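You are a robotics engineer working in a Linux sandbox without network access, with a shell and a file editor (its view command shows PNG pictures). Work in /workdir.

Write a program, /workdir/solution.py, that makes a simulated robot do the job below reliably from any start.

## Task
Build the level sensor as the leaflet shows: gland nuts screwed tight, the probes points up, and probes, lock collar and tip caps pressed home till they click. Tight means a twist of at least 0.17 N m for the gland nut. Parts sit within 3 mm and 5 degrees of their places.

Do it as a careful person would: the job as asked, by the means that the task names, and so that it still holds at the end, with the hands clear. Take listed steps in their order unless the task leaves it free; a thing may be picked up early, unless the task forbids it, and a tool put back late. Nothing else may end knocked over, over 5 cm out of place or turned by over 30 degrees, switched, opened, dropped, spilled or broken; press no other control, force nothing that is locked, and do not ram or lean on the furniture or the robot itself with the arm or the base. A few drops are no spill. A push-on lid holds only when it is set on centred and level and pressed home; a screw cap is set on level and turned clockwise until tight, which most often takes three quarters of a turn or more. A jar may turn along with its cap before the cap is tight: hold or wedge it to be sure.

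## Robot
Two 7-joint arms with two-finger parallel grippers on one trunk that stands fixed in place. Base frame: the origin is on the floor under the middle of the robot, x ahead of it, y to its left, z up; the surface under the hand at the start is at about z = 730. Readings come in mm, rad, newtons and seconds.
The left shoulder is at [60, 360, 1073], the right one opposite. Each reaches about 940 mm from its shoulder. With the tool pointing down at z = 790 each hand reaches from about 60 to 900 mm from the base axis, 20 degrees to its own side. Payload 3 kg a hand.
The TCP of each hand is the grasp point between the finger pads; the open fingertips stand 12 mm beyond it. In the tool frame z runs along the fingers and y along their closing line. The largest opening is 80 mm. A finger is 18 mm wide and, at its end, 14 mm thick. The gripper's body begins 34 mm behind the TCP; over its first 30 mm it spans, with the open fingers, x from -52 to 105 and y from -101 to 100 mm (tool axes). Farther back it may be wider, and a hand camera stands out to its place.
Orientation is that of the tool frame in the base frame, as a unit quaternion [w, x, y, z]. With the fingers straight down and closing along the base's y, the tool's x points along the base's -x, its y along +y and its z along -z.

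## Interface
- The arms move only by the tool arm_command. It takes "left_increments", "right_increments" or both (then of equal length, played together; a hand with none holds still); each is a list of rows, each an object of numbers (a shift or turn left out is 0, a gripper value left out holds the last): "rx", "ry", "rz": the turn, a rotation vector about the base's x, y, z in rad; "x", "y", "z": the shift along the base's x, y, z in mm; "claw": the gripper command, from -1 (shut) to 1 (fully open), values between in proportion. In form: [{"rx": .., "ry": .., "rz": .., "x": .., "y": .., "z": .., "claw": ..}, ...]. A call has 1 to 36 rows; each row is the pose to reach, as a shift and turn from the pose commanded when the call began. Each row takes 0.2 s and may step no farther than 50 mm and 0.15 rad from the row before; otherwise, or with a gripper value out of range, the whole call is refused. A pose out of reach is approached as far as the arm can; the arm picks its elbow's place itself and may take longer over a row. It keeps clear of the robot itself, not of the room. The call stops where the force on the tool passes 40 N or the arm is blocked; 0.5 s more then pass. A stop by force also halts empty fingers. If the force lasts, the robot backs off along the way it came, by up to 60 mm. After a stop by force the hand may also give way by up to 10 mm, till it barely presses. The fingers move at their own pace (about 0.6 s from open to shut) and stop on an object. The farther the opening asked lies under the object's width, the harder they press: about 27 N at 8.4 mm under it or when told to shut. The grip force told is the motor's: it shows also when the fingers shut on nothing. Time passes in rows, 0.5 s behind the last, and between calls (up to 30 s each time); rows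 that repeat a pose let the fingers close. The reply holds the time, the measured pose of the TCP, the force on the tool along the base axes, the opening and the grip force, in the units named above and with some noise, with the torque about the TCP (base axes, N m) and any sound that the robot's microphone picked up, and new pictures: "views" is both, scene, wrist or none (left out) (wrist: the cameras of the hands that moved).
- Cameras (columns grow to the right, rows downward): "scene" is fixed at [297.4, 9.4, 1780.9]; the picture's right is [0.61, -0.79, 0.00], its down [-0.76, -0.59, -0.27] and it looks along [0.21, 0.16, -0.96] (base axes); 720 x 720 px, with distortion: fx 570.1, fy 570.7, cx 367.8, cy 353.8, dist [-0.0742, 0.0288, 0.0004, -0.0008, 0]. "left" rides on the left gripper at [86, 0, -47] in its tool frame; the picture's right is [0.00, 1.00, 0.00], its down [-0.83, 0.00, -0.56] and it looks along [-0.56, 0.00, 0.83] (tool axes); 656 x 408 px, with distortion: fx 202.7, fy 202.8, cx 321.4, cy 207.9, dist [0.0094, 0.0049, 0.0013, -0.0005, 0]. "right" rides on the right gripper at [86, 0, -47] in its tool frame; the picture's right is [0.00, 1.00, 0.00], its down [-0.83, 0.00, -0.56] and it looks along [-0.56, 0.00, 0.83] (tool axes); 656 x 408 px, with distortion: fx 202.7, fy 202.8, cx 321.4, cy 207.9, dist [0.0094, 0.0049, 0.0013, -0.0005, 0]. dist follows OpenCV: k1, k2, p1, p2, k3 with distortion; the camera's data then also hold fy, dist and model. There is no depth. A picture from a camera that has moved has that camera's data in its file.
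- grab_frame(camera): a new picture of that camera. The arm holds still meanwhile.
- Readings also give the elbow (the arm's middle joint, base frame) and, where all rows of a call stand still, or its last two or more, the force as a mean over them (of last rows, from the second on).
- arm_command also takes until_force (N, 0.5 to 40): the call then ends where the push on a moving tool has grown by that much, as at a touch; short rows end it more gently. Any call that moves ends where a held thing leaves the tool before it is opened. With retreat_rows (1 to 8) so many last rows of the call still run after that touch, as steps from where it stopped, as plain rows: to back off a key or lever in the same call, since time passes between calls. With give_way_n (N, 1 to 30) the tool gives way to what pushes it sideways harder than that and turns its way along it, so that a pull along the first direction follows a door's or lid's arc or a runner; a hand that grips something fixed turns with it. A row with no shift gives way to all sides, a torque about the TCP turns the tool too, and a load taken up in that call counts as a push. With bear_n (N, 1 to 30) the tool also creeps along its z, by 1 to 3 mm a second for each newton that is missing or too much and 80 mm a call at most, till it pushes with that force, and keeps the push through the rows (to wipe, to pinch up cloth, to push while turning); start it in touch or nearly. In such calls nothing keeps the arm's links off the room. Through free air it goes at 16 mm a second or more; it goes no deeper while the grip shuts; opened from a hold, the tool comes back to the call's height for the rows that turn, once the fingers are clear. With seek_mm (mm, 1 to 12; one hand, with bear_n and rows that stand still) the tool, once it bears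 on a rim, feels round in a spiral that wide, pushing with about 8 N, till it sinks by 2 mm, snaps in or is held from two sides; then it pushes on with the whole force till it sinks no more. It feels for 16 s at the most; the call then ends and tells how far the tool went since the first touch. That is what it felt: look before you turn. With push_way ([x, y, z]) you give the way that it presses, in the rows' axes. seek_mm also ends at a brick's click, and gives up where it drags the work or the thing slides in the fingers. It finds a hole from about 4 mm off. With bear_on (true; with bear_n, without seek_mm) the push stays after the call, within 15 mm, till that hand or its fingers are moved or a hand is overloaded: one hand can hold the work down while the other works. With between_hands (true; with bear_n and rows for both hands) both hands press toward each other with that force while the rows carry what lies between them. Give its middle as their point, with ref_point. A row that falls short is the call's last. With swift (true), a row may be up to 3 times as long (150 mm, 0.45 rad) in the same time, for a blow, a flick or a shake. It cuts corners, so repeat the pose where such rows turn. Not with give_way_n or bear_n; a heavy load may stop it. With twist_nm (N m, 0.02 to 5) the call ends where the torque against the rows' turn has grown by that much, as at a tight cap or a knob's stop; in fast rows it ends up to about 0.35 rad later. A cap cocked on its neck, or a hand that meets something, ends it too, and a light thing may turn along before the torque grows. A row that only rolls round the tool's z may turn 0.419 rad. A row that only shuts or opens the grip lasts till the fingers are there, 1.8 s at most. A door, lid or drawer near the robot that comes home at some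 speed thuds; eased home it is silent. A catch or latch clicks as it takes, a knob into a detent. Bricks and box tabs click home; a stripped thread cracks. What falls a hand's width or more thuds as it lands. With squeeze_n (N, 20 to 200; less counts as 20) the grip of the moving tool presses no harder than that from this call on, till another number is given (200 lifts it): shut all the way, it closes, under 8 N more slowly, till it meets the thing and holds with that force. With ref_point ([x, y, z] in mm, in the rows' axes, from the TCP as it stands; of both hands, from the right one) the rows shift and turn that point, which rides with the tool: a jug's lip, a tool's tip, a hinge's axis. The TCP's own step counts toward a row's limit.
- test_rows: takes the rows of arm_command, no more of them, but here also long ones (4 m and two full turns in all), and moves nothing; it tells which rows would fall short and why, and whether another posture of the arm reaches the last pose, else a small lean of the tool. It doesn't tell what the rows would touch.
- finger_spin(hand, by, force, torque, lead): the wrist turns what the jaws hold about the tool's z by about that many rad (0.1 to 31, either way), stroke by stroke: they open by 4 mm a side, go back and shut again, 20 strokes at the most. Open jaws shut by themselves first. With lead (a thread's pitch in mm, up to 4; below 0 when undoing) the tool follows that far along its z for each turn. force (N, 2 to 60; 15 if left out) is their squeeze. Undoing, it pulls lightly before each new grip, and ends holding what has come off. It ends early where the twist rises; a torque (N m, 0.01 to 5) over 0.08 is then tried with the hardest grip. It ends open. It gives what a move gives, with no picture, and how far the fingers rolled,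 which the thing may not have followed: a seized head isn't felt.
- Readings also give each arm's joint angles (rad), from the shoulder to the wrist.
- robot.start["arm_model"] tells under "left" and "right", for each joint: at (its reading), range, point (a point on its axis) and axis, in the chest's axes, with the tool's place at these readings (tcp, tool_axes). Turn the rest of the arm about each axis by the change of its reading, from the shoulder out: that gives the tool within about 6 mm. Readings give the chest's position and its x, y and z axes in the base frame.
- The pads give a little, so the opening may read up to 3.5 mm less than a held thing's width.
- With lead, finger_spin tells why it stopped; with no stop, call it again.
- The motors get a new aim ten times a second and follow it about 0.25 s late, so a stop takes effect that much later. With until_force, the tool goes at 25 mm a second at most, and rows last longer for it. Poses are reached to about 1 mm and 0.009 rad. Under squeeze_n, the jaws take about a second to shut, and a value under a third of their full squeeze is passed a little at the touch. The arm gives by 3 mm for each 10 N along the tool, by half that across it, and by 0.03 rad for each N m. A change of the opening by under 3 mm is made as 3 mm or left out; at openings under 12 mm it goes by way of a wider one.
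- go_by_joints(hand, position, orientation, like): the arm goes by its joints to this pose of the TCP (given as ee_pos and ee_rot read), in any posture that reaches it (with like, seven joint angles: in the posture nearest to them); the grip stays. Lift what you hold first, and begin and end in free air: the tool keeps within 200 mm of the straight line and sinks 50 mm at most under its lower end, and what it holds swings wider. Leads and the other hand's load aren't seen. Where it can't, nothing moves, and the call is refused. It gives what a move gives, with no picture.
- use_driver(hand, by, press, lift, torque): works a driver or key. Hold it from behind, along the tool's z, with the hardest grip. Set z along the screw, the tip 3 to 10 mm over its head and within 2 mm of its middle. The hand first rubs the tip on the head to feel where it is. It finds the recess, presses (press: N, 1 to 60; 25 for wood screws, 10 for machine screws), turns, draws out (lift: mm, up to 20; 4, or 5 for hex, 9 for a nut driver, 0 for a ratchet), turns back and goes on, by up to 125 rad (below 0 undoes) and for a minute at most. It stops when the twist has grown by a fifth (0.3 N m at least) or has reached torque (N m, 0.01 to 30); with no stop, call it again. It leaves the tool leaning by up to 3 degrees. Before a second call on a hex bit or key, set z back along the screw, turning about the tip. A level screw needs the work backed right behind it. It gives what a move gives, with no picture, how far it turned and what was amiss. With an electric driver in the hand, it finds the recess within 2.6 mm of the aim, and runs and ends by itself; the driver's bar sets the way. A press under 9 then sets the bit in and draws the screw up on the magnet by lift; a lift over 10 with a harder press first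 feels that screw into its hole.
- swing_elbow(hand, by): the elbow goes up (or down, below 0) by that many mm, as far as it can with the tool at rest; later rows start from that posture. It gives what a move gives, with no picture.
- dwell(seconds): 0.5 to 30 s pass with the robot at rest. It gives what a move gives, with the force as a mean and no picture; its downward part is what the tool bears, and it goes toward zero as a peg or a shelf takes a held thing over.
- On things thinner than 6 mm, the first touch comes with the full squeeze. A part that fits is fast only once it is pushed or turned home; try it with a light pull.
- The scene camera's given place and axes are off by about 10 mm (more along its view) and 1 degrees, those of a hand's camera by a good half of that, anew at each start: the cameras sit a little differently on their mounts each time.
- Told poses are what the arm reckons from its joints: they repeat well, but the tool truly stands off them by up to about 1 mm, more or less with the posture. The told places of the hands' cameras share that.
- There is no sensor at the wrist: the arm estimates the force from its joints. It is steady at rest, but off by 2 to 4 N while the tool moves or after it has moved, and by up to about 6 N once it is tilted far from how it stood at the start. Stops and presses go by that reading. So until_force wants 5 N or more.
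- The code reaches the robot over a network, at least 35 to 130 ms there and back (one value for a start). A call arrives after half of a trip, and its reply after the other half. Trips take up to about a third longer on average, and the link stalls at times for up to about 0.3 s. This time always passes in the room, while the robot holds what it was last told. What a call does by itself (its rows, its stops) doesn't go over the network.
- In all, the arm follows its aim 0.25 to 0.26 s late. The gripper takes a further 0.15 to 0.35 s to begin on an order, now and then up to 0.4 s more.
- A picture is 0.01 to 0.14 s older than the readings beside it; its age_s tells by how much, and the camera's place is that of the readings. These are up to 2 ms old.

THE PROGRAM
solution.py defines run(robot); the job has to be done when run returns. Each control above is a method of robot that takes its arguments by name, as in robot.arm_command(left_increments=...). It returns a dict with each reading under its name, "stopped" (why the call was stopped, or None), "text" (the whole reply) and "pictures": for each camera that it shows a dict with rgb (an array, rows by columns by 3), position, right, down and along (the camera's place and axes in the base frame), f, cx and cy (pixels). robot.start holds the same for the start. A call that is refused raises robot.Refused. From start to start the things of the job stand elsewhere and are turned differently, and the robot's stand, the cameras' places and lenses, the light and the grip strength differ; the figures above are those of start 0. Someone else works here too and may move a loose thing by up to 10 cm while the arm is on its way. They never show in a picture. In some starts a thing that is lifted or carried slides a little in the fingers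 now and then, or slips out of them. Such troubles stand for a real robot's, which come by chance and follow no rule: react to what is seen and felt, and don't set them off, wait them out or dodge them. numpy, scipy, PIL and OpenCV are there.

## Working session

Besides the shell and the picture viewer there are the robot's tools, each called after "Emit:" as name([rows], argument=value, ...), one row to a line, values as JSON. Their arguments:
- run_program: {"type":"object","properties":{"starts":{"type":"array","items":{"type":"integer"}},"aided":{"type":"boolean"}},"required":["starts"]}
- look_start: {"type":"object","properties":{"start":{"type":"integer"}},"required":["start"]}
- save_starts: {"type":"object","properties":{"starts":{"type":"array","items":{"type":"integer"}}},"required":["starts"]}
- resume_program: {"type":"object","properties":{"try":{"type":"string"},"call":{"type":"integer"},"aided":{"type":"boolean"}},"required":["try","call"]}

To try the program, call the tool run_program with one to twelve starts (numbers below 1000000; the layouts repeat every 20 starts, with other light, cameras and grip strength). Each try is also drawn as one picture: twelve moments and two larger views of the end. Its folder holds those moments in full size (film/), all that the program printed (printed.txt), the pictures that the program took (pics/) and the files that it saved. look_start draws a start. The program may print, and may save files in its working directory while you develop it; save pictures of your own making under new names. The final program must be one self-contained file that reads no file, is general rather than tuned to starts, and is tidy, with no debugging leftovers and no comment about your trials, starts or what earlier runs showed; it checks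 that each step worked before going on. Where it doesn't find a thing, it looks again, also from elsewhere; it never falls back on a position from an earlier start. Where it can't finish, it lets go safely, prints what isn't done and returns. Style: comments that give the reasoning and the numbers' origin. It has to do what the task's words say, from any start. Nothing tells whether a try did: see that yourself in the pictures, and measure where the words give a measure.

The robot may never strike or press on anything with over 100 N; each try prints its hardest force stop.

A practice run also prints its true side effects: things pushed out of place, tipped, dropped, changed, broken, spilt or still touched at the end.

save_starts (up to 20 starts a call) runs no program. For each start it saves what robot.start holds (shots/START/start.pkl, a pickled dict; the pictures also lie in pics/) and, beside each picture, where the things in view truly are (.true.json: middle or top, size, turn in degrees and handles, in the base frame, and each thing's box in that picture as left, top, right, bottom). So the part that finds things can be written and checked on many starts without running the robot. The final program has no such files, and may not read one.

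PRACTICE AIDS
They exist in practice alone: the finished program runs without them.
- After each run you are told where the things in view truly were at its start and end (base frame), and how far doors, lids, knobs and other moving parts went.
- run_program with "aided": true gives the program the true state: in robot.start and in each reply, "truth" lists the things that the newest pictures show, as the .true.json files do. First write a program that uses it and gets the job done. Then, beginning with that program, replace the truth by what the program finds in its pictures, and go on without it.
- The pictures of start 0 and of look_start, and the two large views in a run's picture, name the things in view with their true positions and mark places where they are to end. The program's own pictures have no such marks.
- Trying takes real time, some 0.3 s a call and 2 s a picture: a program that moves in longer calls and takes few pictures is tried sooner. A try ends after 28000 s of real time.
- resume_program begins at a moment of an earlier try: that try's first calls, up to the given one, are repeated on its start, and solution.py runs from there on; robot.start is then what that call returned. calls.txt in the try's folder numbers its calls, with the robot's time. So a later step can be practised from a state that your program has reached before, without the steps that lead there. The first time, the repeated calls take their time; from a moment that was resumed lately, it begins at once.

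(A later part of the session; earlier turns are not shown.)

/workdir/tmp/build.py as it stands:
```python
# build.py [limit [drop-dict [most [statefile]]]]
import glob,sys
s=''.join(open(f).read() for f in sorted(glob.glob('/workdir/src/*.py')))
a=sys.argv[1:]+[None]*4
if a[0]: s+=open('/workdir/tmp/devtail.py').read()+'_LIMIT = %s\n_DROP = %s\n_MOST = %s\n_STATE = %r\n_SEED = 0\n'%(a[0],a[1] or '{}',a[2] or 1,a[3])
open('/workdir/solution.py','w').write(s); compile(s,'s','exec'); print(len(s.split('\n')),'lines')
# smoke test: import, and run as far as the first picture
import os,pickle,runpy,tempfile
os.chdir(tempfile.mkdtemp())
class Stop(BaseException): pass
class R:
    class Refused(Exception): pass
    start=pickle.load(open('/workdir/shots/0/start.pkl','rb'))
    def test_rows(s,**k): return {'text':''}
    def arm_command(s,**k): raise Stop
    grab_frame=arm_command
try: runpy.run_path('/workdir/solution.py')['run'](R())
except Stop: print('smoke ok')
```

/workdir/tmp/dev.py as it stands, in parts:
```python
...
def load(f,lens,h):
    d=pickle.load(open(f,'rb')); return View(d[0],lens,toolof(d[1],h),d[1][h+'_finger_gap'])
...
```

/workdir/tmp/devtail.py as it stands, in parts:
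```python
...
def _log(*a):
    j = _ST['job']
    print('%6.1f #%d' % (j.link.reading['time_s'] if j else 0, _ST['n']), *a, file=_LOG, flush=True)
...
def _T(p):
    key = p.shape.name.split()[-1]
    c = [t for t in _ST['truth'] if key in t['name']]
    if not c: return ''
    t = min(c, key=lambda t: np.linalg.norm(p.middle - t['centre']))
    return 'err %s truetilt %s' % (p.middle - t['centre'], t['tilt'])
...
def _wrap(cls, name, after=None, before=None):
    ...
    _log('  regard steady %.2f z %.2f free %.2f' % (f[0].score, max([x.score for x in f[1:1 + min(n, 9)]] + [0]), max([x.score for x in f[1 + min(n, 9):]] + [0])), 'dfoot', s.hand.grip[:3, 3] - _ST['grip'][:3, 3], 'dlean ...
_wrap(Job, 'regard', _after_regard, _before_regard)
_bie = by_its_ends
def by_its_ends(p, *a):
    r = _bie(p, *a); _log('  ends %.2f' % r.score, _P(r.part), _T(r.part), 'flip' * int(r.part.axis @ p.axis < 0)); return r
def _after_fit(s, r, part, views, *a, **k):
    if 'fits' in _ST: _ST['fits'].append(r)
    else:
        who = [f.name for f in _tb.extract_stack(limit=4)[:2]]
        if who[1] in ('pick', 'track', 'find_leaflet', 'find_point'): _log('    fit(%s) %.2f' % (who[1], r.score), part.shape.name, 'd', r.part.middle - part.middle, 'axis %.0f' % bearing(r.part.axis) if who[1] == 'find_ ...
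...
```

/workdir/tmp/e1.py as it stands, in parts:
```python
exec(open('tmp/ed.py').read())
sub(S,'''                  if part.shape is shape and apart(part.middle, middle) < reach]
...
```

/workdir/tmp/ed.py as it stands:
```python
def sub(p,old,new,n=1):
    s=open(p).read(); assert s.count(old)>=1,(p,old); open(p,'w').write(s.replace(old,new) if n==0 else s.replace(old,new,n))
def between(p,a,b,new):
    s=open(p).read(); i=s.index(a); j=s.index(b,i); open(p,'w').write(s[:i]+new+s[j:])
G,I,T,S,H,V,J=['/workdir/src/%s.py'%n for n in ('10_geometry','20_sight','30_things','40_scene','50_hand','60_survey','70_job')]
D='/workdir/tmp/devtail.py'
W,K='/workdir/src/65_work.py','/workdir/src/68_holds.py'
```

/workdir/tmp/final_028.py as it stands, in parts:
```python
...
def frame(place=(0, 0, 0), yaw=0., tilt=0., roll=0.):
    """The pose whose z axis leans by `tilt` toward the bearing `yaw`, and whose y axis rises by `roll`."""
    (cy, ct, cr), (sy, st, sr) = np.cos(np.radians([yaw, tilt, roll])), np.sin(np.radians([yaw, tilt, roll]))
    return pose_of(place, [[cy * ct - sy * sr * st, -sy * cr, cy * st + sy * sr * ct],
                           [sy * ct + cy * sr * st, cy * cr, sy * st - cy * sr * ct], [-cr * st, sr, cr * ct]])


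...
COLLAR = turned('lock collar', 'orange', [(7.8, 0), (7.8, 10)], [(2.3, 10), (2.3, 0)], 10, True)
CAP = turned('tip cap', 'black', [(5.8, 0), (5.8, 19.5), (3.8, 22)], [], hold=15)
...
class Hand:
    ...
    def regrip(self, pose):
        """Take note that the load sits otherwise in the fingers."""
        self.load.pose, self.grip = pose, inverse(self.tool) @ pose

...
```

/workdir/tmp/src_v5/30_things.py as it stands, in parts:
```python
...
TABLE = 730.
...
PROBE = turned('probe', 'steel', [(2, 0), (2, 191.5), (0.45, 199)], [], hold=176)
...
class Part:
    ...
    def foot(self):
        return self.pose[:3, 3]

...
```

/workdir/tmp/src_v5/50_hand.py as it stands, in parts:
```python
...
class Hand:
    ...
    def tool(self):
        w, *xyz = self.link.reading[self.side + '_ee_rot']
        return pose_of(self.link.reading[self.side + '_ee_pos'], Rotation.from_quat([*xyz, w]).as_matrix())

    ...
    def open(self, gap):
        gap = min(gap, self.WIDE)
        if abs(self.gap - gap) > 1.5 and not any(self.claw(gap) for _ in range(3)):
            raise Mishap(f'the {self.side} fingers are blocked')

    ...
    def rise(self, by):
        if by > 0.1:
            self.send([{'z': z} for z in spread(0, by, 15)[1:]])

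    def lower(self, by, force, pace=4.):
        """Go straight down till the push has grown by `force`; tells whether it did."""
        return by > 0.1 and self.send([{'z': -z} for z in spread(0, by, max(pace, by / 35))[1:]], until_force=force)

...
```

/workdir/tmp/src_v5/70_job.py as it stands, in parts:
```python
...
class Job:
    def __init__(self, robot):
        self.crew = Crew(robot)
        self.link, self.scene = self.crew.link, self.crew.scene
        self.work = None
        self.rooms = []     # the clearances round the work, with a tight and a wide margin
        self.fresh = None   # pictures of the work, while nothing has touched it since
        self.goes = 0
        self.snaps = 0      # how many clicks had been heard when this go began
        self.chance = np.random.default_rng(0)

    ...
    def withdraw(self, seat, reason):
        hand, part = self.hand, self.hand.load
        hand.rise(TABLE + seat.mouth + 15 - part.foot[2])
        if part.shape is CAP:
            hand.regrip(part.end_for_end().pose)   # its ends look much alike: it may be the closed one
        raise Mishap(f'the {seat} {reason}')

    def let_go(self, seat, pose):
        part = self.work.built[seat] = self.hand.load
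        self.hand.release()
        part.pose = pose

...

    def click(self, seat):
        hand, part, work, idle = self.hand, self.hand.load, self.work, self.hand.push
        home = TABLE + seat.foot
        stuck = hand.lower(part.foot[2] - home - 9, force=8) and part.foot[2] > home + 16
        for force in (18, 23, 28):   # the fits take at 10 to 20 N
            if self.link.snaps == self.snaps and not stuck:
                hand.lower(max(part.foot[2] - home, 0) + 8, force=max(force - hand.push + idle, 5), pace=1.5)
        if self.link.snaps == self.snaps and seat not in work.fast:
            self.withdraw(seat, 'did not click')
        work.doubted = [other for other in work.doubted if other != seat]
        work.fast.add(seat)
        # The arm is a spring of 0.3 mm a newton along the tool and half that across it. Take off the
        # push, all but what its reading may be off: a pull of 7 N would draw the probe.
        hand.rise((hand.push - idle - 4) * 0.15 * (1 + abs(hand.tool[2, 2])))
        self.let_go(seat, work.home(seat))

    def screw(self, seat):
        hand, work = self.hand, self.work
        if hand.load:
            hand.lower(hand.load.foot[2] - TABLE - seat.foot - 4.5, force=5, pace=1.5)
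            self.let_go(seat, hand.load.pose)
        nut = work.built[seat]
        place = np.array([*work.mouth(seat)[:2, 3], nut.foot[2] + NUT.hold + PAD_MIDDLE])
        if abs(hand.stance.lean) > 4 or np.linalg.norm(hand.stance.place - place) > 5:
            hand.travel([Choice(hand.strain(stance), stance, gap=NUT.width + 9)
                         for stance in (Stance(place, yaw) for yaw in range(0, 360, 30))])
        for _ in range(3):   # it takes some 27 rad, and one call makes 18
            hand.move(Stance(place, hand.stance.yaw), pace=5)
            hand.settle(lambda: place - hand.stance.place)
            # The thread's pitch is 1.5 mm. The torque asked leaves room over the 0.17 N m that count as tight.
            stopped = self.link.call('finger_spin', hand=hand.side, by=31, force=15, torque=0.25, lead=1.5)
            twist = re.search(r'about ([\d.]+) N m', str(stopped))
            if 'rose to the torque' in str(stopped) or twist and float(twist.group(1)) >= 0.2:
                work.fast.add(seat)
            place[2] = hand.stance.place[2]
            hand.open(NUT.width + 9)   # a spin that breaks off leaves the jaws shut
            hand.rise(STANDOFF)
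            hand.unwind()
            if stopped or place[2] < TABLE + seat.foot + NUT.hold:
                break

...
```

```bash
cd /workdir && cp -r src tmp/src_v6 && python - <<'E'
exec(open('tmp/ed.py').read())
between(J, "    def click(self, seat):", "    def screw(self, seat):", '''    def press(self, seat, idle):
        """Press the load ever harder till a new click is heard; tells whether one was."""
        hand, part, home = self.hand, self.hand.load, TABLE + seat.foot
        stuck = hand.lower(part.foot[2] - home - 9, force=8) and part.foot[2] > home + 16
        for force in (18, 23, 28):   # the fits take at 10 to 20 N
            if self.link.snaps <= self.snaps and not stuck:
                hand.lower(max(part.foot[2] - home, 0) + 8, force=max(force - hand.push + idle, 5), pace=1.5)
        return self.link.snaps > self.snaps

    def draws_probe(self, seat):
        """Pull the load up its probe in short steps; tells whether the probe was heard to come along."""
        pops = self.link.pops
        for _ in range(10):
            if self.link.pops == pops and self.hand.load.foot[2] < TABLE + seat.mouth:
                self.hand.rise(7)
        return self.link.pops > pops

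    def click(self, seat):
        hand, work, idle = self.hand, self.work, self.hand.push
        fast = self.press(seat, idle) or seat in work.fast
        if not fast:
            if seat.shape is PROBE or not self.draws_probe(seat):
                self.withdraw(seat, 'did not click')
            # It is held askew and has jammed. Once let go it rights itself, and can be taken anew.
            print(f'Trying again: the {seat} has jammed on its probe.')
            self.snaps += 1   # the next click is the probe's, as it goes back in
            fast = self.press(seat, idle)
        if fast:
            work.doubted = [other for other in work.doubted if other != seat]
            work.fast.add(seat)
        # The arm is a spring of 0.3 mm a newton along the tool and half that across it. Take off the
        # push, all but what its reading may be off: a pull of 7 N would draw the probe.
        hand.rise((hand.push - idle - 4) * 0.15 * (1 + abs(hand.tool[2, 2])))
        self.let_go(seat, work.home(seat))

''')
sub(J, "        self.snaps = 0      # how many clicks had been heard when this go began", "        self.snaps = 0      # how many clicks are accounted for in this go")
E
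sed -n 255,312p src/70_job.py; cat src/68_holds.py | head -120
```

```text
            lift = 0
            for length in range(0, 60 if share else 130, 8):
                lift, moved = max(lift, room.lift(stance.shifted(length * way), [0])), max(length - 8, 0) * way
                blocked = (things.at(points + moved) > points[:, 2] + 3).mean() * (1 - 2 * abs(share))
                if lift > spare or blocked > 0.1 or not self.scene.on_table(part.middle + moved + 40 * way):
                    break
                if length >= 32 and length % 16 == 0:
                    end = stance.raised(lift).shifted(length * way)
                    gain = openness.flat[np.argmin(tabletop.distance(part.middle + moved))] + 0.3 * min(length, 60)
                    choices.append(Choice(cost + hand.strain(end) + 300 * blocked - gain,
                                          stance.raised(lift + STANDOFF), end, gap=1))
        return choices

    def push(self, plan, part, force):
        """Push along the table with the hand that has the best way to. Returns how far the fingers went."""
        plans = {hand: plan(hand, part) for hand in self.crew.hands}
        hand = self.crew.turn_to(min(plans, key=lambda hand: least(plans[hand]) + 30 * part.failed.count(hand)))
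        choice = hand.travel(plans[hand])
        self.crew.measured = self.fresh = None
        if hand.lower(STANDOFF, force=8):
            hand.rise(0.3 * hand.push + 1)
        start = hand.stance.place
        if start[2] < choice.then.place[2] + 4:   # what it touched, if anything, was the table
            way = (choice.then.place - start) * (1, 1, 0)
            hand.send([dict(zip('xyz', way * share)) for share in spread(0, 1, 0.04)[1:]], until_force=force)
        went = hand.stance.place - start
        hand.send([dict(zip('xyz', UP * z - unit(went) * min(np.linalg.norm(went), 10))) for z in (0, 0, 15, 30, 45)])
        return went * (1, 1, 0)

    def regard(self, view):
        """Measure how the load sits in the fingers. One picture tells its distance poorly, so the
        least telling story wins: it is as it was taken, it slid down, or it went any way. Returns its score."""
        hand, part, shape = self.hand, self.hand.load, self.hand.load.shape
        pivot, masks = frame(hand.stance.place, hand.stance.yaw), [view.clear_of()]
        flat = 0 if shape.round else 1
        turn = 0 if shape.small else 0.2 if shape is PROBE else 200 / shape.size   # a small part's lean hardly shows
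        steady = self.scene.fit(part, [view], (0.7, 0.5, 0, flat, turn, flat), masks, pivot, (3, 2, 2))
        stories = [(steady.score - 0.05 * shape.small * apart(steady.part.foot, part.foot) ** 2, steady)]
        any_way = 0.08 if hand.offers > 1 or abs(hand.stance.lean) > 45 and not shape.round else 0.3
        for penalty, xs in ((0.06, [0]), (any_way, [-4, 4])) if shape is not PROBE else ():   # its slide is felt
            turns = 3 * turn * (len(xs) > 1 or not shape.round)
            for x, z, angle in itertools.product(xs, (3, -2, -7), {-turns, 0, turns}):
                guess = Part(shape, pivot @ nudge(np.array([x, 0, z, 0, angle, 0])) @ inverse(pivot) @ part.pose)
                fit = self.scene.fit(guess, [view], (abs(x), 0.5, 4, flat, turns, flat), masks, pivot, (7, 4, 3, 2, 2))
                stories.append((fit.score - penalty, fit))
        fit = max(stories, key=lambda story: story[0])[1]
        hand.regrip(fit.part.pose)
        return fit.score

    # -- Putting down --------------------------------------------------------

    def plan_puts(self, hand, seat, grip, step=15):
        """The stances from which a part in this grip can go into its seat."""
        shape, mouth, lean = seat.shape, self.work.mouth(seat), upright_lean(grip)
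        lopsided = not shape.round and abs(grip[0, 3]) > 16   # the plate would droop
        if abs(grip[1, 2]) > 0.5 or lopsided or abs(lean) > (115 if shape.height > 20 else 38):
            return []
        yaws = bearing(mouth[:, 0]) + np.arange(0, 360, step if shape.round else 180)
# ---------------------------------------------------------------------------
# Ways to hold a part.
# ---------------------------------------------------------------------------

# `width` is what the pads shut on, `span` what they have to get round, and `touch`
# a line of points, 1 mm apart, along which they meet the part.
Hold = namedtuple('Hold', 'cost stance width span touch')

PAD_MIDDLE = 4.   # beyond the TCP


def line(start, end):
    return np.linspace(start, end, int(np.linalg.norm(np.subtract(end, start))) + 1)


def pads_at(place, stance):
    return stance._replace(place=place - PAD_MIDDLE * stance.pose[:3, 2])


def holds_on_bar(part):
    shape, level = part.shape, frame(yaw=bearing(part.pose[:, 0]))
    height = min(shape.hold, shape.height)
    touch = carry(part.pose, line((-shape.length / 2, 0, height), (shape.length / 2, 0, height)))
    slides = [0, -8, 8] + [share * shape.length for share in (-0.4, -0.32, -0.25, 0.25, 0.32, 0.4) if shape is not HEAD]
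    for turn, lean, slide in itertools.product((0, 180), (0, -15, 15, -30, 30), slides):
        stance = Stance.of((part.pose if tilt_of(part.pose) > 4 else level) @ frame(yaw=turn, tilt=lean) @ FINGERS_DOWN)
        if abs(stance.roll) < 55:   # fingers that slant need more room to come straight down
            yield Hold(abs(slide) + abs(lean), pads_at(carry(part.pose, (slide, 0, shape.hold)), stance), shape.width,
                       shape.width + 24 * np.tan(np.radians(abs(stance.roll))), touch)


def holds_on_round(part):
    shape, yaw = part.shape, bearing(part.axis)
    touch = carry(part.pose, line((0, 0, 0), UP * shape.waist))
    leans = (0, -12, 12, -20, 24, -30, 36, 48, 62, 76)
    if not 8 < tilt_of(part.pose) < 172:
        ways = [(0, each, 0, 0) for each in range(0, 360, 10)]
    elif shape.small:   # the pads straighten one that they meet askew
        ways = [(1.5 * abs(slide) + abs(skew), yaw + turn + skew, slide, skew) for turn, slide, skew
                in itertools.product((0, 180), (0, -3, 3, -6, 6), (0, -14, 14, -27, 27))]
    else:
        ways = [(0.1 * abs(slide), yaw + turn, slide, 0) for turn in (0, 180)
                for slide in spread(-shape.height / 2, shape.height / 2, 12)]
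    for (cost, each, slide, skew), lean in itertools.product(ways, leans):
        stance = Stance(part.middle, each, lean)
        slide -= (shape.hold - shape.height / 2) * (part.axis @ stance.pose[:3, 2])
        yield Hold(cost + 0.4 * abs(lean), pads_at(part.middle + part.axis * slide, stance), shape.width,
                   shape.width + 0.8 * shape.height * np.sin(np.radians(abs(skew))), touch)

    if shape.small and abs(tilt_of(part.pose) - 90) < 15:   # by its ends, to get it away from what it lies against
        touch = line(part.middle - UP * shape.width / 3, part.middle + UP * shape.width / 3)
        for turn, lean, slide in itertools.product((90, 270), leans[:7], (0, -3, 3, -6, 6)):
            stance = pads_at(part.middle + heading(yaw + turn) * slide, Stance(part.middle, yaw + turn, lean))
            yield Hold(60 + abs(slide) + 0.4 * abs(lean), stance, shape.height, shape.height, touch)


def holds_near(holds, count, shape, chance):
    """Holds that lie between the regular ones, for the tightest places. Only a small part may be met askew."""
    near = []
    for hold in itertools.islice(itertools.cycle(holds), count):
        pads, angles = carry(hold.stance.pose, UP * PAD_MIDDLE), chance.normal(0, (7 * shape.small, 5, 2 * shape.round))
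        near.append(hold._replace(stance=pads_at(pads, Stance(pads, *angles + hold.stance[1:])),
                                  span=hold.span + 18 * abs(np.radians(angles[0]))))
    return near


def bite(stance, touch):
    """How many mm of the line lie well inside the pads."""
    x, _, z = carry(inverse(stance.pose), touch).T
    return ramp(np.minimum(9 - abs(x), 9 - abs(z - 3)), 0, 2.5).sum()


def meets_palm(stance, part):
    x, _, z = carry(inverse(stance.pose) @ part.pose, part.shape.skin).T
    return ((-57 < x) & (x < 110) & (z < -30)).any()


def upright_lean(grip):
    return np.degrees(np.arctan2(grip[0, 2], -grip[2, 2]))


def carrying(grip, pose, yaw):
    """The stance that holds a part with this grip upright at the place of `pose`."""
    stance = Stance(np.zeros(3), yaw, upright_lean(grip))
    return stance.shifted(pose[:3, 3] - stance.pose[:3, :3] @ grip[:3, 3])


def least(choices):
    return min((choice.cost for choice in choices), default=np.inf)
```

```bash
cd /workdir && python - <<'E'
exec(open('tmp/ed.py').read())
sub(D, "_wrap(Job, 'regard', _after_regard, _before_regard)\n", """_wrap(Job, 'regard', _after_regard, _before_regard)
def _askew(s, r, v):
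    h = s.hand
    if h.load.shape in (CAP, COLLAR) and h.offers == 1 and _ST['rd'].random() < _DROP.get('askew', 0):
        a = _ST['rd'].choice((-1, 1)) * _ST['rd'].uniform(8, 15); h.regrip(h.load.pose @ frame(tilt=a)); _log('    INJECTED ASKEW %.0f' % a)
_wrap(Job, 'regard', _askew)
_wrap(Job, 'draws_probe', lambda s, r, seat: _log('  draws_probe', r, _T(s.hand.load)))
""")
E
python tmp/build.py 17 "{'askew':0.6}"
```

```text
2381 lines
smoke ok
```

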